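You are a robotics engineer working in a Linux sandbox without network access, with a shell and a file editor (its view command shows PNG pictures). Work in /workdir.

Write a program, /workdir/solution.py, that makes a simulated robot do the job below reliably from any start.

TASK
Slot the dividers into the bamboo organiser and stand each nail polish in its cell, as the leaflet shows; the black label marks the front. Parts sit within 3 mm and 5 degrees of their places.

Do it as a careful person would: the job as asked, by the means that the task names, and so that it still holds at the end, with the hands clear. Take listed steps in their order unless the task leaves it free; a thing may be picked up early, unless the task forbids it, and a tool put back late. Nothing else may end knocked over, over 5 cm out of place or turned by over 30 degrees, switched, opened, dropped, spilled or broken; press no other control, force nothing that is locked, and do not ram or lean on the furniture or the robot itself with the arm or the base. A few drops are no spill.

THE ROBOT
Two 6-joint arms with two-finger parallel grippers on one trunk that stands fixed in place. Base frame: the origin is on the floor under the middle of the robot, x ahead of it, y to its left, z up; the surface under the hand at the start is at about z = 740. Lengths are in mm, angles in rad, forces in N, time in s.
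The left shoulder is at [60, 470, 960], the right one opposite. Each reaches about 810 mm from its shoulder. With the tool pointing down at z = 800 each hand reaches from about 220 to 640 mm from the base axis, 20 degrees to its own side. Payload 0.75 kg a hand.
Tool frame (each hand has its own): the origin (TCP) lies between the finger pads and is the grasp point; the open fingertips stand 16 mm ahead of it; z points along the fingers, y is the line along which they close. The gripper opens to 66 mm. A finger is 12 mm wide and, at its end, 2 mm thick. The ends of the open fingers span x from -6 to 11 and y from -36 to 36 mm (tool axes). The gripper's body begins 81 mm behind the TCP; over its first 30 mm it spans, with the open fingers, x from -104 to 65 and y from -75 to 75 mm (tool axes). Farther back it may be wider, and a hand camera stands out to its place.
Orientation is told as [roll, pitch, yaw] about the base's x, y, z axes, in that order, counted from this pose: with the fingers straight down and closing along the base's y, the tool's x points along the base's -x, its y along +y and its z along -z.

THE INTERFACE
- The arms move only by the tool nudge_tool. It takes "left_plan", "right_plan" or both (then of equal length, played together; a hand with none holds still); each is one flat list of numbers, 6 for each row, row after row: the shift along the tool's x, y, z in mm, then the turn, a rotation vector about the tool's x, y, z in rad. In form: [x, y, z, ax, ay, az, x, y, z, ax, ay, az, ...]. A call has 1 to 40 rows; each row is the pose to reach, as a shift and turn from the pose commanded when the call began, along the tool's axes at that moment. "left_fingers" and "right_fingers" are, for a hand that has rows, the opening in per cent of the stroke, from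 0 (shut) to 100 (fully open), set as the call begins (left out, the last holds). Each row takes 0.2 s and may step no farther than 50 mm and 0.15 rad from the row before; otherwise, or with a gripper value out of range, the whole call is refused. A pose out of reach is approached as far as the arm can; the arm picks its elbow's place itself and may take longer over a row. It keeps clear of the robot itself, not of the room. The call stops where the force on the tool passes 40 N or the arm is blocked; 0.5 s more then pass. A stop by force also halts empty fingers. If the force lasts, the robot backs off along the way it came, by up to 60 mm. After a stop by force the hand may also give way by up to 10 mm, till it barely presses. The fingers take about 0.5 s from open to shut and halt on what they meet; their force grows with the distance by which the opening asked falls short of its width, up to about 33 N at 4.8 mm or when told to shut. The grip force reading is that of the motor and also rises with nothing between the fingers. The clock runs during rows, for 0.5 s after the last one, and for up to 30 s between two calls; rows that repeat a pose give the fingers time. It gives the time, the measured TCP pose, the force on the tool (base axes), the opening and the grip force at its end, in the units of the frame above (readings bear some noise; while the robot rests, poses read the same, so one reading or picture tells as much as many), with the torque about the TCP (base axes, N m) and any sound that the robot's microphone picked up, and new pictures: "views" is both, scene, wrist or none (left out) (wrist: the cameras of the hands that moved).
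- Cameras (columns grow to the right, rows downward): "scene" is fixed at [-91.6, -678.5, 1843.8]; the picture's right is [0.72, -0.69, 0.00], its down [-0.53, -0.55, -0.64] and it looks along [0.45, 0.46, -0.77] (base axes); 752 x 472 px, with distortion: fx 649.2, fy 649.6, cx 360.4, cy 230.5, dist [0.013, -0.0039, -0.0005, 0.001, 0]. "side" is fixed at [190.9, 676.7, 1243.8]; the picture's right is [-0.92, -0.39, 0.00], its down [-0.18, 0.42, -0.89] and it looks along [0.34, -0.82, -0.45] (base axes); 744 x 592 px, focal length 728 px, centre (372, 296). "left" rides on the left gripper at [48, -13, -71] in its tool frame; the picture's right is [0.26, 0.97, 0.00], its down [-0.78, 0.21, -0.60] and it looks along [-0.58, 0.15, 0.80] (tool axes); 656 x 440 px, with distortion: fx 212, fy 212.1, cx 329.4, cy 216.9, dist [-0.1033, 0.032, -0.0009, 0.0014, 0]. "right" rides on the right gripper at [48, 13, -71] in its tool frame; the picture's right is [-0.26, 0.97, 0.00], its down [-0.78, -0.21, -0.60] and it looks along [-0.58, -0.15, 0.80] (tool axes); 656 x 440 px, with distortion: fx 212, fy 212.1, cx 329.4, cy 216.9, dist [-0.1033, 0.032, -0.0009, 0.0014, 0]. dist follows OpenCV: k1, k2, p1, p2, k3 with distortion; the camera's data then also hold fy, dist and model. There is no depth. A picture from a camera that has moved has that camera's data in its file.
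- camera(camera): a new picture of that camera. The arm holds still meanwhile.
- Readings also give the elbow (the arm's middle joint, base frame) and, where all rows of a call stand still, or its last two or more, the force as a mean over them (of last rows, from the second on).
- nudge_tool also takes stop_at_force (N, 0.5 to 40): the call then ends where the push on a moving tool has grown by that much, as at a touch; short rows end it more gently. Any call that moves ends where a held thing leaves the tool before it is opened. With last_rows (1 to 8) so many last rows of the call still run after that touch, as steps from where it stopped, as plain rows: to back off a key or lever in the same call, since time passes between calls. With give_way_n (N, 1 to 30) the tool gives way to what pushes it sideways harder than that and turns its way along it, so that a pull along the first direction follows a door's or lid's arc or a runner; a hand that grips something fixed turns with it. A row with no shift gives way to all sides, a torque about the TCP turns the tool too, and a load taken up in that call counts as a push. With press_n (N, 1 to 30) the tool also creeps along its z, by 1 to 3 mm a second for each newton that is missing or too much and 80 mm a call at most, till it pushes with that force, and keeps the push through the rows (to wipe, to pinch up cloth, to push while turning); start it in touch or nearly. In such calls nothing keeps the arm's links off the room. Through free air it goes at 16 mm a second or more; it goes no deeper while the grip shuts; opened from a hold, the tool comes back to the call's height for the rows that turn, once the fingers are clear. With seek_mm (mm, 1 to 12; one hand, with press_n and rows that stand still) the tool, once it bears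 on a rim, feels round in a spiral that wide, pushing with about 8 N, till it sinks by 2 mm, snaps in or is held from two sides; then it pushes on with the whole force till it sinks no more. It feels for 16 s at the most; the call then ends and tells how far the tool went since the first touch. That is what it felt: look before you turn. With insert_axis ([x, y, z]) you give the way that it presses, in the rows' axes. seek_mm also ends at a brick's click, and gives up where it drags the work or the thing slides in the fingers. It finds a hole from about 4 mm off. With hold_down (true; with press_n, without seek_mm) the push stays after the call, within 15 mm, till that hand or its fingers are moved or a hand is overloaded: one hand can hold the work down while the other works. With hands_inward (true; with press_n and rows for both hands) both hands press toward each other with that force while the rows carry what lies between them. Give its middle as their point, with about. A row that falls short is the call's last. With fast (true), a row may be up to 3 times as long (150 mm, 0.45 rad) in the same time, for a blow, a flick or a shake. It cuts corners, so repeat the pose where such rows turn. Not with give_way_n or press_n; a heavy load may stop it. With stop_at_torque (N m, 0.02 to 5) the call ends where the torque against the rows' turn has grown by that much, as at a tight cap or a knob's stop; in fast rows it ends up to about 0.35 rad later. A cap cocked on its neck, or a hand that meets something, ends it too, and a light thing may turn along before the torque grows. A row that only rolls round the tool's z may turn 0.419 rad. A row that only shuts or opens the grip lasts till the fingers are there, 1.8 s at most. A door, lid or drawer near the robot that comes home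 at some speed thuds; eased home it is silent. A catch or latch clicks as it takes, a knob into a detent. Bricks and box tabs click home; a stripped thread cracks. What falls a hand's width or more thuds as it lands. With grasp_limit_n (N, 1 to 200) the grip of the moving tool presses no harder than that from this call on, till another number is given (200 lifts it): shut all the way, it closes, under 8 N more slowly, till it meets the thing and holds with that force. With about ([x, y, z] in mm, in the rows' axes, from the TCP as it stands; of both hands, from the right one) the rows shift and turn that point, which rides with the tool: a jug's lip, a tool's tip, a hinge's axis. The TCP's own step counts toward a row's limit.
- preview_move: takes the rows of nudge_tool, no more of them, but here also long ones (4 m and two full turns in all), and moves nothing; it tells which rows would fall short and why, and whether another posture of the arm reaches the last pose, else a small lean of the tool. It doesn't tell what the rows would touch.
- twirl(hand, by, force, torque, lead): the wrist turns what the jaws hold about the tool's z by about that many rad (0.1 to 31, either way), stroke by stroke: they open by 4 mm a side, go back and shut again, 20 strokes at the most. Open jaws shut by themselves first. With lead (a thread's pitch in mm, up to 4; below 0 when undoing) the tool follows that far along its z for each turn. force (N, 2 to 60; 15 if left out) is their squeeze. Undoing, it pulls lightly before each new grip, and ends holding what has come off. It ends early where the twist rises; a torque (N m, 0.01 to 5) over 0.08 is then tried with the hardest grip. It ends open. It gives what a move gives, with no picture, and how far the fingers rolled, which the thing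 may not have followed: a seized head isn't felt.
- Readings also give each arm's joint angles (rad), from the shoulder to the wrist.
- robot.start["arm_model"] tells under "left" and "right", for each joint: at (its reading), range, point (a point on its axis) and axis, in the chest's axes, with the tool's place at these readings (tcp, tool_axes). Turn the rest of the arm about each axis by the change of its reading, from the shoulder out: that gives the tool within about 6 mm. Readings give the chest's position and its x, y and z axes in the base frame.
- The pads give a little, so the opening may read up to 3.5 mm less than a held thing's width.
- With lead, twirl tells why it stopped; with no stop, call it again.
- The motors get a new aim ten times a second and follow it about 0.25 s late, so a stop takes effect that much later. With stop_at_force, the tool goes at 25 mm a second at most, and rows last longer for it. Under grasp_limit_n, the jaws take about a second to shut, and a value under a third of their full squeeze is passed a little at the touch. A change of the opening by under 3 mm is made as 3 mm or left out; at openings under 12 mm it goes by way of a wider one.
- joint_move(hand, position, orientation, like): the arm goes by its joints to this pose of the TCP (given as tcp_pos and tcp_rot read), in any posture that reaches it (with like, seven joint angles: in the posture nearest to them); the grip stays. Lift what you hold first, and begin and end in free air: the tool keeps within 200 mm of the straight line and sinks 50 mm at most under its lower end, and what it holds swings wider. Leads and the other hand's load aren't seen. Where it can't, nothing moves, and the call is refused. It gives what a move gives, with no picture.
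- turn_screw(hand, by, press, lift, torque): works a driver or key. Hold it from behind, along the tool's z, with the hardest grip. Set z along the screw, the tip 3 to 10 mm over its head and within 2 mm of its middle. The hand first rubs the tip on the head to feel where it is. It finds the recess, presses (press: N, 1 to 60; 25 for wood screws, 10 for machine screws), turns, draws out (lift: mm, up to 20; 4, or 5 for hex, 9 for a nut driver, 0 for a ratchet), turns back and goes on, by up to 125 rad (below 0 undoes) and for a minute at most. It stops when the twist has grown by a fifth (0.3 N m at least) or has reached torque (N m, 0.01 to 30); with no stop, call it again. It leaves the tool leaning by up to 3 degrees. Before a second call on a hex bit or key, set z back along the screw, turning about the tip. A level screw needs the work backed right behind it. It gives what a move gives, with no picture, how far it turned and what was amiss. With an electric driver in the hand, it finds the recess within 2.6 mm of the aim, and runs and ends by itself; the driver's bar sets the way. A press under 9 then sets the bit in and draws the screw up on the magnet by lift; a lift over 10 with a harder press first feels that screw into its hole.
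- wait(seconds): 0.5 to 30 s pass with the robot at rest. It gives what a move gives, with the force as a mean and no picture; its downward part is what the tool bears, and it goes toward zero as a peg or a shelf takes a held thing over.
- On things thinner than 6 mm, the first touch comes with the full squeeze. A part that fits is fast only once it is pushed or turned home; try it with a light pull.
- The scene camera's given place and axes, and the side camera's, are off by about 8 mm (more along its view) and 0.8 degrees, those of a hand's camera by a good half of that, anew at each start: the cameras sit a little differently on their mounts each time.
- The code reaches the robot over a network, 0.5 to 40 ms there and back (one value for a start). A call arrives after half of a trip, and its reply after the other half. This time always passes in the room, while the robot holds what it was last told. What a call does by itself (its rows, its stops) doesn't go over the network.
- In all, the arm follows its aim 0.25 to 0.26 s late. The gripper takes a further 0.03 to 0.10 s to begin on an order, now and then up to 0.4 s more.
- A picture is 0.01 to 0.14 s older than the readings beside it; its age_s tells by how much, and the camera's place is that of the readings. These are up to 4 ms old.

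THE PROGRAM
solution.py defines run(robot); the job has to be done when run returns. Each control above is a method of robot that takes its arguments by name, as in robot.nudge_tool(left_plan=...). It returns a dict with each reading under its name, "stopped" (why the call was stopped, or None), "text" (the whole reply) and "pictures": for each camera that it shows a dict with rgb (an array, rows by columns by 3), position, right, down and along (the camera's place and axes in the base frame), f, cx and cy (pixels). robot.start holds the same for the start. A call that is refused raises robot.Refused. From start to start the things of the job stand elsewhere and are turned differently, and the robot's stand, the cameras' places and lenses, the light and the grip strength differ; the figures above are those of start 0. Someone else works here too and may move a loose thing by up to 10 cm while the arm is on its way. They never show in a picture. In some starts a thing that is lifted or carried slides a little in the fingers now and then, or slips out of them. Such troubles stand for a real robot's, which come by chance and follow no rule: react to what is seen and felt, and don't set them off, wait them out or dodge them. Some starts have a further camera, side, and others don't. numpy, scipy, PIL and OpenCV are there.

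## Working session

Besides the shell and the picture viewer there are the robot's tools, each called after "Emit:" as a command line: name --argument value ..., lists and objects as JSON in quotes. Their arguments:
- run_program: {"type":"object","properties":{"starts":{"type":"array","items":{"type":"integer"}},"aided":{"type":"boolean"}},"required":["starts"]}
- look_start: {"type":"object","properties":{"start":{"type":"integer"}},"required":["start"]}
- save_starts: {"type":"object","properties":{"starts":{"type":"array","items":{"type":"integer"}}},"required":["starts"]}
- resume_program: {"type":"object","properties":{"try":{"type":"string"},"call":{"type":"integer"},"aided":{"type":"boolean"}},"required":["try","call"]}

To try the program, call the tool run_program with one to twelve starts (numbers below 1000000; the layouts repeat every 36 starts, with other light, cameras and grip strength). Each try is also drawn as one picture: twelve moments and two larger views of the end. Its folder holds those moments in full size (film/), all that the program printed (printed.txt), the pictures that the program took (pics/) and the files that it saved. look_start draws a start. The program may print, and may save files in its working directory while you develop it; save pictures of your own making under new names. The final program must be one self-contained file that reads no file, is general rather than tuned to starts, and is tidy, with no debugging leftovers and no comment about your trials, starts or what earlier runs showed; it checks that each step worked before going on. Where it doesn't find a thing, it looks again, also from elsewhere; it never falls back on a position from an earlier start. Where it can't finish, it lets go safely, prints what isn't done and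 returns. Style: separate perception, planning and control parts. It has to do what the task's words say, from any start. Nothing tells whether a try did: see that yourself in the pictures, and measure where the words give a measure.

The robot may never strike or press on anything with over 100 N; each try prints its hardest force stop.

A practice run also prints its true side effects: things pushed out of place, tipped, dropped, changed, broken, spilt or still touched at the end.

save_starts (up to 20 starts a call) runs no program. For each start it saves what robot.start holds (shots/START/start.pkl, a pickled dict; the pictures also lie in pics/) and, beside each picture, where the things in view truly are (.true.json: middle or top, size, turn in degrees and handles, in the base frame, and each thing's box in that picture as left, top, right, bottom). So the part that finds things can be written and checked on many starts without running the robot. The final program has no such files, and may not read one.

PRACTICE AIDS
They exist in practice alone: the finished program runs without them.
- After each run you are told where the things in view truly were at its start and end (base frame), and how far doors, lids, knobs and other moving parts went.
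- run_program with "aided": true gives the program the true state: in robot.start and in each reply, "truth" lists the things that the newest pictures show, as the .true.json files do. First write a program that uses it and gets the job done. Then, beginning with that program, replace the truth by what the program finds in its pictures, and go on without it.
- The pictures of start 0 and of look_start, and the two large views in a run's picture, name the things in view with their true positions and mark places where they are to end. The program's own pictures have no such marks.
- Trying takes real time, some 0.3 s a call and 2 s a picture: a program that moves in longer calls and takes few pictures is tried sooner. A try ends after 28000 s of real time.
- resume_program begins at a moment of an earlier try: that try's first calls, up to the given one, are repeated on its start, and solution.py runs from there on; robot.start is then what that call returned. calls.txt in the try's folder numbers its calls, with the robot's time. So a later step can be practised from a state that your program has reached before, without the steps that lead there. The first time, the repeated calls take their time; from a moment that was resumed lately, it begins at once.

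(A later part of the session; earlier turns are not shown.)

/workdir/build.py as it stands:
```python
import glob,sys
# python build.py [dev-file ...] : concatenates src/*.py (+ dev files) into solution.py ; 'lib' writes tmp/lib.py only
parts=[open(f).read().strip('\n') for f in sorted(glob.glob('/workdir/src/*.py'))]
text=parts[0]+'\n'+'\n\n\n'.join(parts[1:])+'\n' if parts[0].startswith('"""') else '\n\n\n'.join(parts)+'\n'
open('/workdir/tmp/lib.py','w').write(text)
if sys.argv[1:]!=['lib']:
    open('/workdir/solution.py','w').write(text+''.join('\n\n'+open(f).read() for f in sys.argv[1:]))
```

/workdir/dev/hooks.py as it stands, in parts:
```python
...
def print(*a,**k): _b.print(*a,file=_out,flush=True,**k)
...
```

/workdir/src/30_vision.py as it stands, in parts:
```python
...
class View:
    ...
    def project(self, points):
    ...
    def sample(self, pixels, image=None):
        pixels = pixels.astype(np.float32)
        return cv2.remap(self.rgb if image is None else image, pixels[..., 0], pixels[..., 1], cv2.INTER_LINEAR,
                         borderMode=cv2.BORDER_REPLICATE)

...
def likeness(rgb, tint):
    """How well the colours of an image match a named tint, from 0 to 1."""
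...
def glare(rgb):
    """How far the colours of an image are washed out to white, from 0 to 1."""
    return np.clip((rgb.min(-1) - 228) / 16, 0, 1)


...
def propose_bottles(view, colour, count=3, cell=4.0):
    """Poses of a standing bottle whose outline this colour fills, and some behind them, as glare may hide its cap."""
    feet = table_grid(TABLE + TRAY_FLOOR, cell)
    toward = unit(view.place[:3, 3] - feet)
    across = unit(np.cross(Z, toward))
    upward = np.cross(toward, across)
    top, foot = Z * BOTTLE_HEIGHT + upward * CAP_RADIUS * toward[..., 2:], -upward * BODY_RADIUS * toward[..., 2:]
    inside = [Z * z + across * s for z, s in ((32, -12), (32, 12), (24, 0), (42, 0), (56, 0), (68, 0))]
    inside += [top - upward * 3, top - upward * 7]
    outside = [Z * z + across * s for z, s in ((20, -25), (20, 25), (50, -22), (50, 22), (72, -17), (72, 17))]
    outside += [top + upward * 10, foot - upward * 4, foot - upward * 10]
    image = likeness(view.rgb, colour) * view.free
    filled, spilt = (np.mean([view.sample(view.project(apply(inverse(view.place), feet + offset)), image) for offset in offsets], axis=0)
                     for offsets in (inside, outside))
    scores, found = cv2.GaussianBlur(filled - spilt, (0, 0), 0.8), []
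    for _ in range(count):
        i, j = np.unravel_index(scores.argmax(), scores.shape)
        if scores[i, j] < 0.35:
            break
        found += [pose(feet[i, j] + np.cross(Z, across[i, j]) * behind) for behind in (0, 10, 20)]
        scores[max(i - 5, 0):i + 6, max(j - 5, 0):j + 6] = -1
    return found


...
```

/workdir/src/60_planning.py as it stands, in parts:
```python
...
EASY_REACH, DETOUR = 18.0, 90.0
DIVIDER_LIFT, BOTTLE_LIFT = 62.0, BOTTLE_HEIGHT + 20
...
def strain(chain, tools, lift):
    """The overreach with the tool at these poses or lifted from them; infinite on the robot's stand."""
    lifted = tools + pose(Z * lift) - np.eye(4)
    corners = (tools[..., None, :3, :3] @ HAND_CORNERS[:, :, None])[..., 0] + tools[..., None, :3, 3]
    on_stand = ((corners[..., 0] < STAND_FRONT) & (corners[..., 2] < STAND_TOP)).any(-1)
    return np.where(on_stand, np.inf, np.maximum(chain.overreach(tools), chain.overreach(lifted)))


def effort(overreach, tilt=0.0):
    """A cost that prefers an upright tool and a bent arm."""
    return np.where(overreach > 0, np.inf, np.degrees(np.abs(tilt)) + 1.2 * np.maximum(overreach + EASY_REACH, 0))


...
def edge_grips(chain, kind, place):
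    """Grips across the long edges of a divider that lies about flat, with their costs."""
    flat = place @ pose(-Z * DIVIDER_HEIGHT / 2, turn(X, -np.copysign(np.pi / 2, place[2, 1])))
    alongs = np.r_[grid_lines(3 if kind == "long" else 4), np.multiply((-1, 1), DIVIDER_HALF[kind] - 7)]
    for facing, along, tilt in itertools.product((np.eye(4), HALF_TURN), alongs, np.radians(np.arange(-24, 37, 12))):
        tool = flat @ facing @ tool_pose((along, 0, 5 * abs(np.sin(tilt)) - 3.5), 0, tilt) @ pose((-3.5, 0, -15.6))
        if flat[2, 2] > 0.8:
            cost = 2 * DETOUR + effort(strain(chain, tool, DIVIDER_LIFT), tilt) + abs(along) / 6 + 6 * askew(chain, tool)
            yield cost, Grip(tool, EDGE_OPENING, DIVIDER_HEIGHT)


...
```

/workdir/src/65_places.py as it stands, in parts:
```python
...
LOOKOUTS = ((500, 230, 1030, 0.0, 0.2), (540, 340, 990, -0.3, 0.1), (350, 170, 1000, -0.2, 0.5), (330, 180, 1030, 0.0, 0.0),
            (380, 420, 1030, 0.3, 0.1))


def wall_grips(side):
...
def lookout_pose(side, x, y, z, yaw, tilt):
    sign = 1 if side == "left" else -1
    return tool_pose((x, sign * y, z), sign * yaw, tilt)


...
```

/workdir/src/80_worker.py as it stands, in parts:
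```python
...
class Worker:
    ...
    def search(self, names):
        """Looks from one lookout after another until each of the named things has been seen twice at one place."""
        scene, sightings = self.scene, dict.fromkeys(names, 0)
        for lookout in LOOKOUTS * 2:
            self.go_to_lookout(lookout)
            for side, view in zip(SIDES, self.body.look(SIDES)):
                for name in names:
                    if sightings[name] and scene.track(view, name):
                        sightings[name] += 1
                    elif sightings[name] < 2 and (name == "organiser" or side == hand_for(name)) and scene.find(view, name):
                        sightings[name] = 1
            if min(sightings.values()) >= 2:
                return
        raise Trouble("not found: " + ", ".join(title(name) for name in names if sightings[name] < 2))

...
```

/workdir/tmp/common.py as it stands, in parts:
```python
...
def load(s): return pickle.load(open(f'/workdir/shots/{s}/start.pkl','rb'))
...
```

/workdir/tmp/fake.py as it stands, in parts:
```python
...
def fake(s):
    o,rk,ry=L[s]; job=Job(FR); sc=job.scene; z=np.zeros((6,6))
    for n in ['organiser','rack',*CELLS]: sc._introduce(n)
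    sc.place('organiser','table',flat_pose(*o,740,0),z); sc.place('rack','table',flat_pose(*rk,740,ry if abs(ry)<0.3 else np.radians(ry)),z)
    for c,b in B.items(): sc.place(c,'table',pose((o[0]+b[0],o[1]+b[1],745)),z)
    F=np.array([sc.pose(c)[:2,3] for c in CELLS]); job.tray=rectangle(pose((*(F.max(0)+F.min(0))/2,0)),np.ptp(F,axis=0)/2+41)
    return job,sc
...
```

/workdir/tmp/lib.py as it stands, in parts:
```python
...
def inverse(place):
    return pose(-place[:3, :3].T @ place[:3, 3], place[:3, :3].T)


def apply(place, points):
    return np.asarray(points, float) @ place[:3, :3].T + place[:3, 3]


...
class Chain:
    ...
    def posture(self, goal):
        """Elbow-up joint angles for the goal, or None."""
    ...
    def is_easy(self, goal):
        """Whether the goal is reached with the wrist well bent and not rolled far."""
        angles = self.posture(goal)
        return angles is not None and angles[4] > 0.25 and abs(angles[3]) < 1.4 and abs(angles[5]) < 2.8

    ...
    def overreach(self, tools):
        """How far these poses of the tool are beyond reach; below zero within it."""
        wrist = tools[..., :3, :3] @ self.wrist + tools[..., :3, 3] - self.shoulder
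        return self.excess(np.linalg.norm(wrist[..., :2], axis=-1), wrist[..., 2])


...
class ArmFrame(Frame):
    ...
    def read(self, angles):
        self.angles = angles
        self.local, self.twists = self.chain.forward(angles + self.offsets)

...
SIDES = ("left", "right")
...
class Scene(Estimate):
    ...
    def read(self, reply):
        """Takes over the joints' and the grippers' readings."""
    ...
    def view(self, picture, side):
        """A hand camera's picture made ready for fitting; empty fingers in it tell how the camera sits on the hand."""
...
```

```bash
cd /workdir && cat tmp/t42.py && cat tmp/show.sh && ls runs 2>/dev/null | tail -5; ls
```

```text
from fake import *
z=np.zeros((6,6))
for s in map(int,sys.argv[1:]):
    job,sc=fake(s); ch=sc.chains
    for name in SLOTS:
        stages=['long','short','bottles'][DIVIDER_KINDS[name]=='short':]
        if stage_efforts(ch,sc.pose('organiser'),stages[0]).max()>MOST_EFFORT:
            M=job.slide_map(); p=M.path(M.workplace(stages)); sc.place('organiser','table',p[-1],z)
        if name in ('divider 2','divider 6','divider 1','divider 7'):
          for flip in (1,-1):
            t0=time.time(); out='%d %s org(%.0f,%.0f,%.0f) %s'%(s,L[s][0],*sc.pose('organiser')[:2,3],np.degrees(yaw_of(sc.pose('organiser'))),name)
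            sc.place(name,'table',flat_pose(340,270,742.5,-0.4)@pose(rotation=turn(X,flip*np.pi/2)),z)
            for k in range(4):
                g=plan_grip(sc,ch['left'],name,[])
                if g is None: out+=' NONE'; break
                fake_hold(sc,'left',name,g); out+=' | w%d c%.0f'%(g.width,crowding(g,sc.obstacles(name)))
                slot=facing_away(ch['left'],sc.pose('organiser')@SLOTS[name]); h=sc.pose('left tool',name)
                if serves(DIVIDER_KINDS[name],h) and strain(ch['left'],slot@h,0)<0: out+=' OK'; break
                r=plan_rest(sc,'left',job.outlines(name)+[sc.outline('organiser')])
                if r is None: out+=' NOREST'; break
                out+=' rest'+(' rim y%.0f'%(inverse(sc.pose('organiser'))@r)[1,3] if sc.support(name,r)=='organiser' else ' up' if r[2,2]>.9 else ' flat'); sc.place(name,sc.support(name,r),r,z)
            print(out,'%.0fs'%(time.time()-t0),flush=True)
        sc.put(name,'organiser',PARTS[name],z)
#!/bin/bash
# show.sh run from to [all]
awk -v a=$2 -v b=$3 'match($0,/\[[0-9]+\]/) && RSTART<5 {n=substr($0,RSTART+1,RLENGTH-2)+0} n>=a && n<=b' /workdir/runs/$1/dbg.txt | if [ -n "$4" ]; then cat; else grep -v "^   \[\|is_in_gr\|  error       along\|  push_home"; fi | cut -c1-170
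029_start49
029_start98
030_start14
030_start20
030_start25
build.py
dev
pics
runs
shots
solution.py
src
start0
tmp
```

```bash
cd /workdir && python - <<'E'
import re
p='src/60_planning.py'; s=open(p).read()
s=s.replace("cost = 2 * DETOUR + effort(strain(chain, tool, DIVIDER_LIFT), tilt) + abs(along) / 6","cost = 3 * DETOUR + effort(strain(chain, tool, DIVIDER_LIFT), tilt) + abs(along) / 6")
open(p,'w').write(s)
E
python build.py lib && cd tmp && (timeout 550 python t42.py 26 3 > a.txt 2>&1 & timeout 550 python t42.py 5 2 > b.txt 2>&1; wait; cat a.txt b.txt)
```

```text
26 [540.0, -140.0] org(328,-88,20) divider 2 | w40 c0 rest rim y97 | w40 c0 rest rim y97 | w40 c0 rest rim y97 | w40 c0 rest rim y97 10s
26 [540.0, -140.0] org(328,-88,20) divider 2 | w40 c0 rest rim y97 | w40 c0 rest rim y97 | w40 c0 rest rim y97 | w40 c0 rest rim y97 10s
26 [540.0, -140.0] org(328,-88,20) divider 6 | w40 c0 rest rim y97 | w40 c0 rest rim y97 | w40 c0 rest rim y97 | w40 c0 rest rim y97 12s
26 [540.0, -140.0] org(328,-88,20) divider 6 | w40 c0 rest rim y97 | w40 c0 rest rim y97 | w40 c0 rest rim y97 | w40 c0 rest rim y97 12s
26 [540.0, -140.0] org(368,-144,-65) divider 1 | w40 c0 rest flat | w40 c0 rest flat | w40 c0 rest flat | w40 c0 rest flat 4s
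26 [540.0, -140.0] org(368,-144,-65) divider 1 | w40 c0 rest flat | w40 c0 rest flat | w40 c0 rest flat | w40 c0 rest flat 4s
26 [540.0, -140.0] org(368,-144,-65) divider 7 | w40 c0 rest flat | w40 c0 rest flat | w40 c0 rest flat | w40 c0 rest flat 4s
26 [540.0, -140.0] org(368,-144,-65) divider 7 | w40 c0 rest flat | w40 c0 rest flat | w40 c0 rest flat | w40 c0 rest flat 4s
3 [np.float64(540.0), np.float64(-40.0)] org(328,-16,-10) divider 2 | w40 c0 rest rim y56 | w5 c0 OK 1s
3 [np.float64(540.0), np.float64(-40.0)] org(328,-16,-10) divider 2 | w40 c0 rest rim y56 | w5 c0 OK 1s
3 [np.float64(540.0), np.float64(-40.0)] org(328,-16,-10) divider 6 | w40 c0 rest rim y56 | w5 c2 OK 1s
3 [np.float64(540.0), np.float64(-40.0)] org(328,-16,-10) divider 6 | w40 c0 rest rim y56 | w5 c2 OK 1s
3 [np.float64(540.0), np.float64(-40.0)] org(328,-16,-10) divider 1 | w40 c0 rest rim y97 | w5 c37 OK 1s
3 [np.float64(540.0), np.float64(-40.0)] org(328,-16,-10) divider 1 | w40 c0 rest rim y97 | w5 c37 OK 1s
3 [np.float64(540.0), np.float64(-40.0)] org(328,-16,-10) divider 7 | w40 c0 rest rim y56 | w5 c61 OK 2s
3 [np.float64(540.0), np.float64(-40.0)] org(328,-16,-10) divider 7 | w40 c0 rest rim y56 | w5 c61 OK 2s
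5 [540.0, -90.0] org(328,-24,-15) divider 2 | w40 c0 rest rim y56 | w5 c0 OK 1s
5 [540.0, -90.0] org(328,-24,-15) divider 2 | w40 c0 rest rim y-5 | w5 c0 OK 1s
5 [540.0, -90.0] org(328,-24,-15) divider 6 | w40 c0 rest rim y56 | w5 c2 OK 1s
5 [540.0, -90.0] org(328,-24,-15) divider 6 | w40 c0 rest rim y56 | w5 c2 OK 1s
5 [540.0, -90.0] org(328,-24,-15) divider 1 | w40 c0 rest rim y97 | w5 c37 OK 1s
5 [540.0, -90.0] org(328,-24,-15) divider 1 | w40 c0 rest rim y97 | w5 c37 OK 1s
5 [540.0, -90.0] org(328,-24,-15) divider 7 | w40 c0 rest rim y56 | w5 c61 OK 2s
5 [540.0, -90.0] org(328,-24,-15) divider 7 | w40 c0 rest rim y56 | w5 c61 OK 2s
2 [590.0, 60.0] org(312,-8,-5) divider 2 | w40 c0 rest rim y56 | w5 c0 OK 1s
2 [590.0, 60.0] org(312,-8,-5) divider 2 | w40 c0 rest rim y-5 | w5 c0 OK 1s
2 [590.0, 60.0] org(312,-8,-5) divider 6 | w40 c0 rest rim y56 | w5 c2 OK 2s
2 [590.0, 60.0] org(312,-8,-5) divider 6 | w40 c0 rest rim y56 | w5 c2 OK 2s
2 [590.0, 60.0] org(312,-8,-5) divider 1 | w40 c0 rest rim y56 | w5 c26 OK 2s
2 [590.0, 60.0] org(312,-8,-5) divider 1 | w40 c0 rest rim y56 | w5 c26 OK 2s
2 [590.0, 60.0] org(312,-8,-5) divider 7 | w40 c0 rest rim y56 | w5 c61 OK 3s
2 [590.0, 60.0] org(312,-8,-5) divider 7 | w40 c0 rest rim y56 | w5 c61 OK 3s
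```

```bash
cd /workdir && cat tmp/t37.py && cd tmp && time timeout 550 python t37.py 1.0 030_start25 030_start20 030_start14
```

```text
from rp import *
import time
B={'blue':(-76,-223),'orange':(-12,-223),'purple':(52,-223),'green':(116,-223),'yellow':(-76,-297),'pink':(-12,-297),'red':(52,-297)}
L=pickle.load(open('/workdir/tmp/layouts.pkl','rb'))
gain=float(sys.argv[1])
for run in sys.argv[2:]:
    R=Run(run); o=L[int(run.split('start')[1])%36][0]
    ns=[n for n in R.order if n<18 and R.looks[n][1]=='right'][:4]
    res={c:[] for c in B}
    for n in ns:
        sc,v=R.scene(n)
        if gain!=1:
            p=R.picture(n); p['rgb']=np.clip(p['rgb']*gain,0,255).astype(np.uint8); v=sc.view(p,'right')
        for c in B:
            if c in sc.shapes: del sc.shapes[c]
        if not(sc.knows('organiser') and sc.track(v,'organiser')): sc.find(v,'organiser')
        for c in CELLS:
            ok=sc.find(v,c)
            if ok:
                e=np.linalg.norm(sc.pose(c,'organiser')[:2,3]*np.sign(sc.pose('organiser')[0,0])-B[c]); res[c].append('%2d%s'%(sc.fit(v,c).share*100-.5,'!' if e>16 else ' '))
            else: res[c].append(' - ')
    print(run[:3]+run[9:],'white %.2f'%(v.rgb.min(2)>0.95*v.rgb.max()).mean(),'|'.join(c[:2]+':'+''.join(res[c]) for c in CELLS),flush=True)
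03025 white 0.40 re:79 77  - 90 |or:81 68 61!78 |ye:74 73 80 78 |gr:91 72 70 85 |bl:79 89 80 89 |pi: -  -  - 62 |pu:85  -  - 87 
03020 white 0.16 re:83 79 79 80 |or:75 75 76 83 |ye:72 86 83 76 |gr:80  - 83 86 |bl:94 88 84 86 |pi:70 78 76 77 |pu:86 81 89 96 
03014 white 0.09 re:81 83 93 |or:80 80 95 |ye:87 77 83 |gr:85 93 76 |bl:83 71 86 |pi:86 72 93 |pu:90 85 92 
real	0m28.221s
user	0m42.695s
sys	0m0.958s
```

```bash
cd /workdir && python - <<'E'
p='src/30_vision.py'; s=open(p).read()
old="""    image = likeness(view.rgb, colour) * view.free
    filled, spilt = (np.mean([view.sample(view.project(apply(inverse(view.place), feet + offset)), image) for offset in offsets], axis=0)
                     for offsets in (inside, outside))
"""
new="""    tinted = likeness(view.rgb, colour) * view.free
    filled, spilt = (np.mean([view.sample(view.project(apply(inverse(view.place), feet + offset)), image) for offset in offsets], axis=0)
                     for offsets, image in ((inside, np.maximum(tinted, 0.25 * glare(view.rgb))), (outside, tinted)))
"""
assert old in s
open(p,'w').write(s.replace(old,new))
E
python build.py lib && cd tmp && time timeout 550 python t37.py 1.0 030_start25 030_start20 030_start14; ls ../runs/030_start25 | head -30
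```

```text
03025 white 0.40 re:79 77  - 90 |or:82 69 61!78 |ye:74 73 80 78 |gr:88 73 70!85 |bl:74 88 81 89 |pi:59  - 82 62 |pu:85  - 77 90 
03020 white 0.16 re:83 79 79 80 |or:75 75 79 83 |ye:72 86 83 76 |gr:80  - 83 89 |bl:94 88 84 86 |pi:70 78 80 77 |pu:86 81 90 96 
03014 white 0.09 re:81 83 93 |or:80 80 95 |ye:87 79 83 |gr:85 93 73 |bl:83 71 86 |pi:86 71 93 |pu:90 85 92 
calls.txt
d004.jpg
d005.jpg
d007.jpg
d008.jpg
d010.jpg
d011.jpg
d013.jpg
d014.jpg
d016.jpg
d017.jpg
d019.jpg
d020.jpg
d022.jpg
d023.jpg
d025.jpg
d026.jpg
d028.jpg
d029.jpg
dbg.txt
film
film.png
log.pkl
pics
printed.txt
solution.py
real	0m32.299s
user	0m47.869s
sys	0m0.948s
```

```bash
cd /workdir && python - <<'E'
p='src/65_places.py'; s=open(p).read()
old="""            (380, 420, 1030, 0.3, 0.1))
"""
new="""            (380, 420, 1030, 0.3, 0.1))
LOW_LOOKOUTS = tuple((x, y + 50, z - 70, yaw, tilt) for x, y, z, yaw, tilt in LOOKOUTS)
"""
assert old in s
open(p,'w').write(s.replace(old,new))
p='src/80_worker.py'; s=open(p).read()
s=s.replace("for lookout in LOOKOUTS * 2:","for lookout in LOOKOUTS + LOW_LOOKOUTS:")
open(p,'w').write(s)
E
python build.py lib && cd tmp && python - <<'E'
from fake import *
job,sc=fake(0)
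for side in SIDES:
    for l in LOOKOUTS+LOW_LOOKOUTS:
        t=lookout_pose(side,*l); ch=sc.chains[side]
        print(side,l,ch.is_easy(t),round(float(ch.overreach(t))), None if ch.posture(t) is None else ch.posture(t).round(2))
E
```

```text
left (500, 230, 1030, 0.0, 0.2) True -62 [ 0.54  0.38  1.16 -0.1   1.43  0.54]
left (540, 340, 990, -0.3, 0.1) True -70 [ 0.26  0.43  1.21  0.    1.41 -0.04]
left (350, 170, 1000, -0.2, 0.5) True -194 [ 0.96 -0.01  1.87 -0.42  0.95  0.95]
left (330, 180, 1030, 0.0, 0.0) True -120 [0.82 0.13 1.51 0.   1.5  0.82]
left (380, 420, 1030, 0.3, 0.1) True -192 [ 0.18 -0.17  1.86 -0.05  1.36  0.49]
left (500, 280, 960, 0.0, 0.2) True -115 [ 0.44  0.32  1.48 -0.09  1.16  0.47]
left (540, 390, 920, -0.3, 0.1) True -106 [ 0.16  0.43  1.43  0.02  1.17 -0.15]
left (350, 220, 930, -0.2, 0.5) True -263 [ 0.87 -0.04  2.16 -0.49  0.68  1.  ]
left (330, 230, 960, 0.0, 0.0) True -186 [0.73 0.06 1.84 0.   1.24 0.73]
left (380, 470, 960, 0.3, 0.1) True -238 [ 0.02 -0.13  2.06 -0.03  1.11  0.33]
right (500, 230, 1030, 0.0, 0.2) True -62 [ 0.54  0.38  1.16 -0.1   1.43  0.54]
right (540, 340, 990, -0.3, 0.1) True -70 [ 0.26  0.43  1.21  0.    1.41 -0.04]
right (350, 170, 1000, -0.2, 0.5) True -194 [ 0.96 -0.01  1.87 -0.42  0.95  0.95]
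right (330, 180, 1030, 0.0, 0.0) True -120 [0.82 0.13 1.51 0.   1.5  0.82]
right (380, 420, 1030, 0.3, 0.1) True -192 [ 0.18 -0.17  1.86 -0.05  1.36  0.49]
right (500, 280, 960, 0.0, 0.2) True -115 [ 0.44  0.32  1.48 -0.09  1.16  0.47]
right (540, 390, 920, -0.3, 0.1) True -106 [ 0.16  0.43  1.43  0.02  1.17 -0.15]
right (350, 220, 930, -0.2, 0.5) True -263 [ 0.87 -0.04  2.16 -0.49  0.68  1.  ]
right (330, 230, 960, 0.0, 0.0) True -186 [0.73 0.06 1.84 0.   1.25 0.73]
right (380, 470, 960, 0.3, 0.1) True -238 [ 0.02 -0.13  2.06 -0.03  1.11  0.33]
```

```bash
cd /workdir && cat > dev/opts.json <<'E'
[{"seek":10},
 {"seek":10},
 {"seek":16,"drop":{"orange":[["organiser",10,-30,135,40,20,15]],"pink":[["organiser",-40,-70,130,40,20,0]],"yellow":[["base",500,-370,880,10,20,10]],"green":[["organiser",20,-60,160,90,20,0]]}}]
E
echo -n 0 > dev/counter && python build.py dev/hooks.py && wc -l solution.py
```

```text
2416 solution.py
```

Emit:
run_program --starts '[31,25,7]' --aided true

```text
start 31: the program ran to its end; ended at 757 s after 426 calls; force stops 0; side effects: none; picture: runs/031_start31/film.png
truly, at the start (base frame, mm): long divider middle [569.0, 244.0, 765.0], turned -3.0 degrees; long divider middle [565.0, 178.0, 765.0], turned -3.0 degrees; long divider middle [561.0, 113.0, 765.0], turned -3.0 degrees; short divider middle [570.0, 277.0, 765.0], turned -3.0 degrees; short divider middle [567.0, 211.0, 765.0], turned -3.0 degrees; short divider middle [563.0, 145.0, 765.0], turned -3.0 degrees; short divider middle [559.0, 80.0, 765.0], turned -3.0 degrees; nail polish bottle middle [592.0, -437.0, 784.0], turned -90.0 degrees; nail polish bottle middle [528.0, -363.0, 784.0], turned -90.0 degrees; nail polish bottle middle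 [464.0, -437.0, 784.0], turned -90.0 degrees; nail polish bottle middle [656.0, -363.0, 784.0], turned -90.0 degrees; nail polish bottle middle [464.0, -363.0, 784.0], turned -90.0 degrees; nail polish bottle middle [528.0, -437.0, 784.0], turned -90.0 degrees; nail polish bottle middle [592.0, -363.0, 784.0], turned -90.0 degrees; bamboo organiser middle [540.0, -140.0, 763.0], turned -90.0 degrees; divider tray middle [565.0, 178.0, 749.0], turned -93.0 degrees
truly, at the end (base frame, mm): long divider middle [484.0, -142.0, 766.0], turned -90.0 degrees; long divider middle [535.0, -142.0, 766.0], turned -90.0 degrees; long divider middle [586.0, -141.0, 766.0], turned -90.0 degrees; short divider middle [536.0, -218.0, 766.0], turned 0.0 degrees; short divider middle [535.0, -167.0, 766.0], turned 1.0 degrees; short divider middle [535.0, -116.0, 766.0], turned 1.0 degrees; short divider middle [534.0, -66.0, 766.0], turned 0.0 degrees; nail polish bottle middle [611.0, -40.0, 785.0], turned -90.0 degrees; nail polish bottle middle [611.0, -91.0, 785.0], turned -90.0 degrees; nail polish bottle middle [612.0, -141.0, 785.0], turned -90.0 degrees; nail polish bottle middle [611.0, -191.0, 785.0], turned -89.0 degrees; nail polish bottle middle [611.0, -244.0, 785.0], turned -90.0 degrees; nail polish bottle middle [508.0, -90.0, 785.0], turned -89.0 degrees; nail polish bottle middle [510.0, -194.0, 785.0], turned -91.0 degrees; white tray middle [560.0, -400.0, 745.0], turned -90.0 degrees; bamboo organiser middle [534.0, -142.0, 763.0], turned -89.0 degrees
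calls 426 looks 154 real 742 cpu 63

start 25: the program ran to its end; ended at 1135 s after 602 calls; force stops 0; side effects: none; picture: runs/031_start25/film.png
truly, at the start (base frame, mm): long divider middle [595.0, 371.0, 765.0], turned 4.0 degrees; long divider middle [600.0, 305.0, 765.0], turned 4.0 degrees; long divider middle [605.0, 239.0, 765.0], turned 4.0 degrees; short divider middle [593.0, 404.0, 765.0], turned 4.0 degrees; short divider middle [598.0, 338.0, 765.0], turned 4.0 degrees; short divider middle [602.0, 272.0, 765.0], turned 4.0 degrees; short divider middle [607.0, 207.0, 765.0], turned 4.0 degrees; nail polish bottle middle [642.0, -287.0, 784.0], turned -90.0 degrees; nail polish bottle middle [578.0, -213.0, 784.0], turned -90.0 degrees; nail polish bottle middle [514.0, -287.0, 784.0], turned -90.0 degrees; nail polish bottle middle [706.0, -213.0, 784.0], turned -90.0 degrees; nail polish bottle middle [514.0, -213.0, 784.0], turned -90.0 degrees; nail polish bottle middle [578.0, -287.0, 784.0], turned -90.0 degrees; nail polish bottle middle [642.0, -213.0, 784.0], turned -90.0 degrees; divider tray middle [600.0, 305.0, 749.0], turned -86.0 degrees; bamboo organiser middle [590.0, 10.0, 763.0], turned -90.0 degrees
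truly, at the end (base frame, mm): long divider middle [281.0, -2.0, 766.0], turned -101.0 degrees; long divider middle [331.0, -12.0, 766.0], turned -101.0 degrees; long divider middle [381.0, -22.0, 766.0], turned -101.0 degrees; short divider middle [317.0, -87.0, 766.0], turned -11.0 degrees; short divider middle [326.0, -37.0, 766.0], turned -11.0 degrees; short divider middle [337.0, 13.0, 766.0], turned -11.0 degrees; short divider middle [346.0, 64.0, 766.0], turned -11.0 degrees; nail polish bottle middle [426.0, 73.0, 785.0], turned -101.0 degrees; nail polish bottle middle [416.0, 23.0, 785.0], turned 171.0 degrees; nail polish bottle middle [405.0, -27.0, 785.0], turned -160.0 degrees; nail polish bottle middle [705.0, -213.0, 784.0], turned -90.0 degrees; nail polish bottle middle [513.0, -213.0, 784.0], turned -90.0 degrees; nail polish bottle middle [577.0, -287.0, 784.0], turned -90.0 degrees; nail polish bottle middle [641.0, -213.0, 784.0], turned -90.0 degrees; white tray middle [609.0, -250.0, 745.0], turned -90.0 degrees; organiser leaflet middle [874.0, -33.0, 873.0], turned -91.0 degrees
e yellow bottle cannot be brought to its place as it is held
[602] TROUBLE a pose was out of reach
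[602] TROUBLE the right hand cannot reach [ 689. -188. 1020.]
[602] TROUBLE the right hand cannot reach [ 689. -188. 1020.]
[602] TROUBLE the right hand cannot reach [ 689. -188. 1020.]
[602] TROUBLE the right hand cannot reach [ 689. -188. 1020.]
[602] TROUBLE the right hand cannot reach [ 689. -188. 1020.]
[602] TROUBLE the right hand cannot reach [ 689. -188. 1020.]
[602] TROUBLE the right hand cannot reach [ 689. -188. 1020.]
[602] TROUBLE the right hand cannot reach [ 689. -188. 1020.]
[602] TROUBLE the right hand cannot reach [ 689. -188. 1020.]
[602] TROUBLE the right hand cannot reach [ 689. -188. 1020.]
[602] TROUBLE the right hand cannot reach [ 689. -188. 1020.]
Stopped: the right hand cannot reach [ 689. -188. 1020.]. Not in place: the green bottle, the blue bottle, the
[602] TROUBLE the right hand cannot reach [ 689. -188. 1020.]
[602] TROUBLE the right hand cannot reach [ 689. -188. 1020.]
[602] TROUBLE the right hand cannot reach [ 689. -188. 1020.]
The hands could not be taken clear: the right hand cannot reach [ 689. -188. 1020.]
calls 602 looks 240 real 1107 cpu 154

start 7: the program ran to its end; ended at 743 s after 425 calls; force stops 0; side effects: none; picture: runs/031_start7/film.png
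truly, at the start (base frame, mm): long divider middle [561.0, 330.0, 765.0], turned -1.0 degrees; long divider middle [560.0, 264.0, 765.0], turned -1.0 degrees; long divider middle [559.0, 198.0, 765.0], turned -1.0 degrees; short divider middle [562.0, 363.0, 765.0], turned -1.0 degrees; short divider middle [561.0, 297.0, 765.0], turned -1.0 degrees; short divider middle [560.0, 231.0, 765.0], turned -1.0 degrees; short divider middle [559.0, 165.0, 765.0], turned -1.0 degrees; nail polish bottle middle [592.0, -337.0, 784.0], turned -90.0 degrees; nail polish bottle middle [528.0, -263.0, 784.0], turned -90.0 degrees; nail polish bottle middle [464.0, -337.0, 784.0], turned -90.0 degrees; nail polish bottle middle [656.0, -263.0, 784.0], turned -90.0 degrees; nail polish bottle middle [464.0, -263.0, 784.0], turned -90.0 degrees; nail polish bottle middle [528.0, -337.0, 784.0], turned -90.0 degrees; nail polish bottle middle [592.0, -263.0, 784.0], turned -90.0 degrees; divider tray middle [560.0, 264.0, 749.0], turned -91.0 degrees; bamboo organiser middle [540.0, -40.0, 763.0], turned -90.0 degrees
truly, at the end (base frame, mm): long divider middle [485.0, -38.0, 766.0], turned -90.0 degrees; long divider middle [536.0, -37.0, 766.0], turned -90.0 degrees; long divider middle [587.0, -37.0, 766.0], turned -90.0 degrees; short divider middle [537.0, -114.0, 766.0], turned 0.0 degrees; short divider middle [536.0, -62.0, 766.0], turned 0.0 degrees; short divider middle [536.0, -11.0, 766.0], turned 0.0 degrees; short divider middle [536.0, 39.0, 766.0], turned 0.0 degrees; nail polish bottle middle [612.0, 63.0, 785.0], turned -90.0 degrees; nail polish bottle middle [614.0, 14.0, 785.0], turned -89.0 degrees; nail polish bottle middle [613.0, -37.0, 785.0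], turned -90.0 degrees; nail polish bottle middle [612.0, -87.0, 785.0], turned -86.0 degrees; nail polish bottle middle [613.0, -139.0, 785.0], turned -89.0 degrees; nail polish bottle middle [510.0, 14.0, 785.0], turned -90.0 degrees; nail polish bottle middle [510.0, -89.0, 785.0], turned -90.0 degrees; white tray middle [560.0, -300.0, 745.0], turned -90.0 degrees; divider tray middle [560.0, 264.0, 749.0], turned -91.0 degrees
[255] TROUBLE the red bottle is not in the middle of its cell
calls 425 looks 146 real 716 cpu 57
```

```bash
cd /workdir; cat dev/counter; echo; head -1 runs/031_start7/dbg.txt runs/031_start25/dbg.txt runs/031_start31/dbg.txt | cut -c1-200; grep -n "TROUBLE\|take\|set_down\|grip \|rest \|seek\|suspect" runs/031_start25/dbg.txt | awk '!s[substr($0,index($0,":")+1)]++' | cut -c1-190 | tail -60
```

```text
3
==> runs/031_start7/dbg.txt <==
OPT {'seek': 10}

==> runs/031_start25/dbg.txt <==
OPT {'seek': 16, 'drop': {'orange': [['organiser', 10, -30, 135, 40, 20, 15]], 'pink': [['organiser', -40, -70, 130, 40, 20, 0]], 'yellow': [['base', 500, -370, 880, 10, 20, 10]], 'green': [['organise

==> runs/031_start31/dbg.txt <==
OPT {'seek': 10}
330:[307] t=567 seek orange
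334:      suspect [322. -31. 767.] z-axis [-0.11  0.08  0.99] x-axis [0.64 0.77 0.01]
338:      suspect [329. -17. 771.] z-axis [-0.38 -0.42  0.82] x-axis [-0.85 -0.19 -0.5 ]
344:      suspect [314.  -8. 741.] z-axis [ 0.12 -0.05  0.99] x-axis [ 0.83  0.55 -0.08]
348:      suspect [325. -10. 783.] z-axis [-0.3  -0.66  0.69] x-axis [-0.5  -0.51 -0.7 ]
349:[335] TROUBLE the orange bottle is not to be found
350:[335] t=622 seek orange
354:      suspect [326. -26. 768.] z-axis [-0.35  0.11  0.93] x-axis [0.44 0.89 0.06]
358:      suspect [326. -21. 761.] z-axis [-0.22 -0.27  0.94] x-axis [0.64 0.68 0.35]
364:      suspect [324.  20. 750.] z-axis [-0.23 -0.73  0.65] x-axis [0.86 0.16 0.48]
368:      suspect [328.  -5. 775.] z-axis [-0.34 -0.65  0.68] x-axis [-0.42 -0.54 -0.73]
369:[363] TROUBLE the orange bottle is not to be found
370:[363] t=677 seek orange
374:      suspect [323. -27. 765.] z-axis [-0.23 -0.09  0.97] x-axis [0.76 0.6  0.24]
378:      suspect [326. -24. 764.] z-axis [-0.25 -0.25  0.93] x-axis [0.6  0.72 0.36]
384:      suspect [325.  17. 756.] z-axis [-0.26 -0.71  0.66] x-axis [0.85 0.15 0.5 ]
388:      suspect [323. -49. 811.] z-axis [-0.18  0.9  -0.41] x-axis [-0.65 -0.42 -0.64]
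389:[391] TROUBLE the orange bottle is not to be found
390:[391] t=731 seek orange
394:      suspect [323. -29. 769.] z-axis [-0.26 -0.08  0.96] x-axis [0.69 0.68 0.24]
398:      suspect [326. -24. 765.] z-axis [-0.27 -0.24  0.93] x-axis [0.55 0.75 0.36]
404:      suspect [324.  19. 750.] z-axis [-0.2  -0.73  0.66] x-axis [0.88 0.17 0.45]
408:      suspect [324. -23. 765.] z-axis [-0.21 -0.31  0.93] x-axis [0.54 0.76 0.37]
409:[419] TROUBLE the orange bottle is not to be found
410:[419] t=786 seek orange
414:      suspect [329. -22. 763.] z-axis [-0.38  0.11  0.92] x-axis [0.49 0.87 0.1 ]
418:      suspect [327.  -7. 778.] z-axis [-0.35 -0.64  0.69] x-axis [-0.47 -0.52 -0.72]
424:      suspect [324.  20. 751.] z-axis [-0.22 -0.73  0.65] x-axis [0.86 0.17 0.48]
428:      suspect [323. -13. 788.] z-axis [-0.26 -0.69  0.68] x-axis [-0.47 -0.53 -0.71]
429:[447] TROUBLE the orange bottle is not to be found
430:[447] t=842 seek orange
434:      suspect [324. -24. 768.] z-axis [-0.2  -0.34  0.92] x-axis [0.48 0.78 0.39]
438:      suspect [323.   1. 781.] z-axis [-0.21 -0.78  0.59] x-axis [0.33 0.52 0.79]
444:      suspect [325.  20. 752.] z-axis [-0.27 -0.72  0.64] x-axis [0.84 0.16 0.52]
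448:      suspect [325. -23. 766.] z-axis [-0.23 -0.32  0.92] x-axis [0.48 0.79 0.39]
449:[475] TROUBLE the orange bottle is not to be found
450:[475] t=897 seek orange
454:      suspect [322. -10. 787.] z-axis [-0.18 -0.71  0.68] x-axis [-0.38 -0.59 -0.72]
458:      suspect [323. -27. 768.] z-axis [-0.23 -0.2   0.95] x-axis [0.65 0.7  0.3 ]
464:      suspect [325.  20. 751.] z-axis [-0.25 -0.72  0.65] x-axis [0.87 0.13 0.48]
467:[501] t=950 take orange
468:      grip orange [319. -30. 788.] z-axis [ 0.01 -0.01  1.  ] x-axis [0.68 0.73 0.  ] open 44 width 18 crowd 0 held [ 0.  0. 69.] tilt 20
479:[526] t=989 take yellow
480:      grip yellow [ 511. -286.  746.] z-axis [-0. -0.  1.] x-axis [1. 0. 0.] open 44 width 18 crowd 0 held [ 0.  0. 69.] tilt 20
485:[538] TROUBLE the yellow bottle slipped out of the fingers
486:[539] t=1016 seek yellow
490:      suspect [ 504. -318.  749.] z-axis [-0.59  0.25  0.77] x-axis [0.53 0.84 0.13]
494:      suspect [ 494. -328.  763.] z-axis [-0.06  0.97 -0.25] x-axis [-0.43  0.2   0.88]
498:[557] t=1047 take yellow
499:      grip yellow [ 496. -325.  768.] z-axis [-0.14  0.98 -0.17] x-axis [-0.42  0.09  0.9 ] open 44 width 18 crowd 0 held [ 8.  3. 62.] tilt 95
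503:[564] t=1061 set_down right
504:      rest [ 388. -377.  757.] z-axis [ 0.82 -0.57  0.  ] x-axis [0.23 0.33 0.91]
511:[572] TROUBLE the yellow bottle cannot be brought to its place as it is held
512:[573] t=1084 take yellow
513:      grip yellow [ 388. -377.  757.] z-axis [ 0.82 -0.57  0.  ] x-axis [0.23 0.33 0.91] open 44 width 18 crowd 0 held [ 4.  2. 67.] tilt 50
524:[599] t=1128 take green
525:      grip green [ 704. -211.  746.] z-axis [-0. -0.  1.] x-axis [1. 0. 0.] open 44 width 18 crowd 5 held [-3. -0. 68.] tilt 38
528:[602] TROUBLE a pose was out of reach
529:[602] TROUBLE the right hand cannot reach [ 689. -188. 1020.]
544:The hands could not be taken clear: the right hand cannot reach [ 689. -188. 1020.]
```

View /workdir/runs/031_start25/film.png

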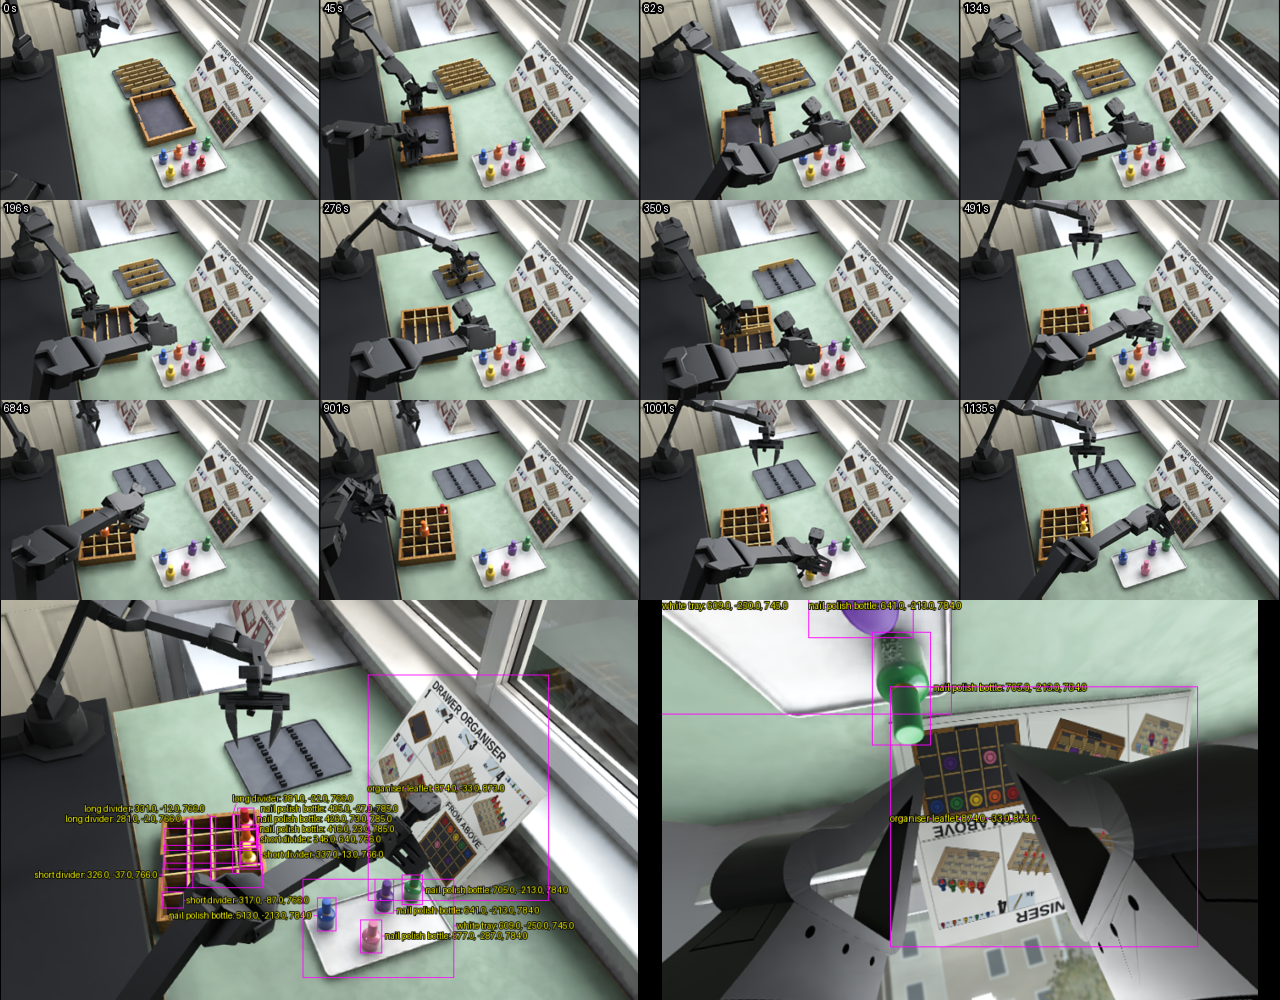

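```bash
cd /workdir && sed -n 520,530p runs/031_start25/dbg.txt | cut -c1-400; python - <<'E'
import pickle,numpy as np
np.set_printoptions(precision=2,suppress=True,linewidth=200)
L=pickle.load(open('runs/031_start25/log.pkl','rb'))
for i,(k,kw,o) in enumerate(L['log']):
    if i>=594:
        print(i+1,k,{a:(len(b)//6 if isinstance(b,list) else b) for a,b in kw.items()},o.get('right_tcp_pos'),o.get('right_joint angles'),o.get('stopped'))
print(L['log'][-1][2]['text'][:900])
for m in L['moves'][-5:]:
    if m[1]=='right': print(m[0],m[3],m[4],m[5],m[6])
E
```

```text
   [585] right: yelw 0.89/115 s1.0 | yelw true-est [-1.2 -0.8 -1.6] tilt 3
   [598] left : orgr 0.89/868 s1.9 yelw 0.70/30 s0.5 | yelw true-est [-1.4 -0.2 -0. ] tilt 0
   [599] right: orgr 0.84/426 s1.6 yelw 0.71/74 s1.6 | yelw true-est [-0.8  0.7  0.1] tilt 0
      error yellow 1.4 [-0.7 -1.2 -0.1]
[599] t=1128 take green
      grip green [ 704. -211.  746.] z-axis [-0. -0.  1.] x-axis [1. 0. 0.] open 44 width 18 crowd 5 held [-3. -0. 68.] tilt 38
   [601] right: gren 0.80/123 s0.9 pure 0.95/20 s1.1 
[602] !! nudge_tool None ['right hand out of reach, approached as far as the arm can: row 1 (row 1: joint 4 at its end (1 is at the shoulder); short by 7.0 mm and 0.052 rad)']
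[602] TROUBLE a pose was out of reach
[602] TROUBLE the right hand cannot reach [ 689. -188. 1020.]
[602] TROUBLE the right hand cannot reach [ 689. -188. 1020.]
595 nudge_tool {'right_plan': 4} [396.9, -23.0, 816.8] [0.93, 0.59, 0.0, 1.876, 0.065, -0.22, -0.086] None
596 nudge_tool {'right_plan': 4, 'right_fingers': 48.484848484848484} [397.9, -23.2, 817.5] [0.929, 0.59, 0.0, 1.876, 0.058, -0.225, -0.084] None
597 nudge_tool {'right_plan': 13} [400.4, -25.1, 895.9] [0.927, 0.407, 0.0, 1.864, 0.616, -0.045, -0.648] None
598 camera {'camera': 'left'} None None None
599 camera {'camera': 'right'} None None None
600 nudge_tool {'left_plan': 29, 'right_plan': 29, 'left_fingers': 100.0, 'right_fingers': 66.66666666666667} [685.8, -190.2, 869.7] [0.436, 0.934, 0.0, 0.829, 3.06, -0.77, -2.927] None
601 camera {'camera': 'right'} None None None
602 nudge_tool {'right_plan': 9} [684.5, -187.7, 864.7] [0.442, 0.942, 0.0, 0.827, 3.056, -0.77, -2.92] None
time: 1135.4
left_tcp_pos: [468.1, 120.5, 959.6]
left_tcp_rot: [-0.026, -0.904, -1.864]
left_ft_force: [-9.1, 4.5, 1.9]
left_wrist_torque: [0.07, 0.12, -0.26]
left_gripper_width: 65.9
left_grasp_force: 0.1
left_joint angles: [0.414, 0.586, 0.0, 1.3, 0.942, 1.311, -1.752]
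left_elbow: [258.1, 383.1, 1177.0]
right_tcp_pos: [684.5, -187.7, 864.7]
right_tcp_rot: [0.052, -0.606, 0.246]
right_ft_force: [-12.2, -6.6, 2.2]
right_wrist_torque: [0.05, 0.1, -0.01]
right_gripper_width: 44.3
right_grasp_force: 0.2
right_joint angles: [0.442, 0.942, 0.0, 0.827, 3.056, -0.77, -2.92]
right_elbow: [310.9, -351.0, 1088.0]
right hand out of reach, approached as far as the arm can: row 1 (row 1: joint 4 at its end (1 is at the shoulder); short by 7.0 mm and 0.052 rad)
right joints allow a turn about the tool's z of: [5.934, 0.0]
chest position: [-0.1, -0.1, 960.1]
chest axes: [[1.0, 0.0, 0.0], [0.0, 1.0, 0.0
594 [ 0.93  0.56  1.88  0.07 -0.18 -0.09] [ 0.93  0.57  1.88  0.07 -0.2  -0.1 ] [ 0.93  0.57  1.88  0.08 -0.19 -0.1 ] [ 0.93  0.57  1.87  0.09 -0.21 -0.11]
595 [ 0.93  0.57  1.88  0.08 -0.19 -0.1 ] [ 0.93  0.59  1.88  0.06 -0.22 -0.09] [ 0.93  0.59  1.88  0.07 -0.22 -0.09] [ 0.93  0.59  1.87  0.07 -0.23 -0.09]
597 [ 0.93  0.59  1.88  0.06 -0.22 -0.08] [ 0.93  0.41  1.86  1.   -0.04 -1.02] [ 0.93  0.41  1.86  0.62 -0.05 -0.65] [ 0.93  0.37  1.84  1.01 -0.04 -1.03]
600 [ 0.93  0.41  1.86  0.62 -0.05 -0.65] [ 0.44  0.94  0.82  2.89 -0.77 -2.77] [ 0.44  0.93  0.83  3.06 -0.77 -2.93] [ 0.43  0.93  0.8   3.07 -0.79 -2.94]
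```

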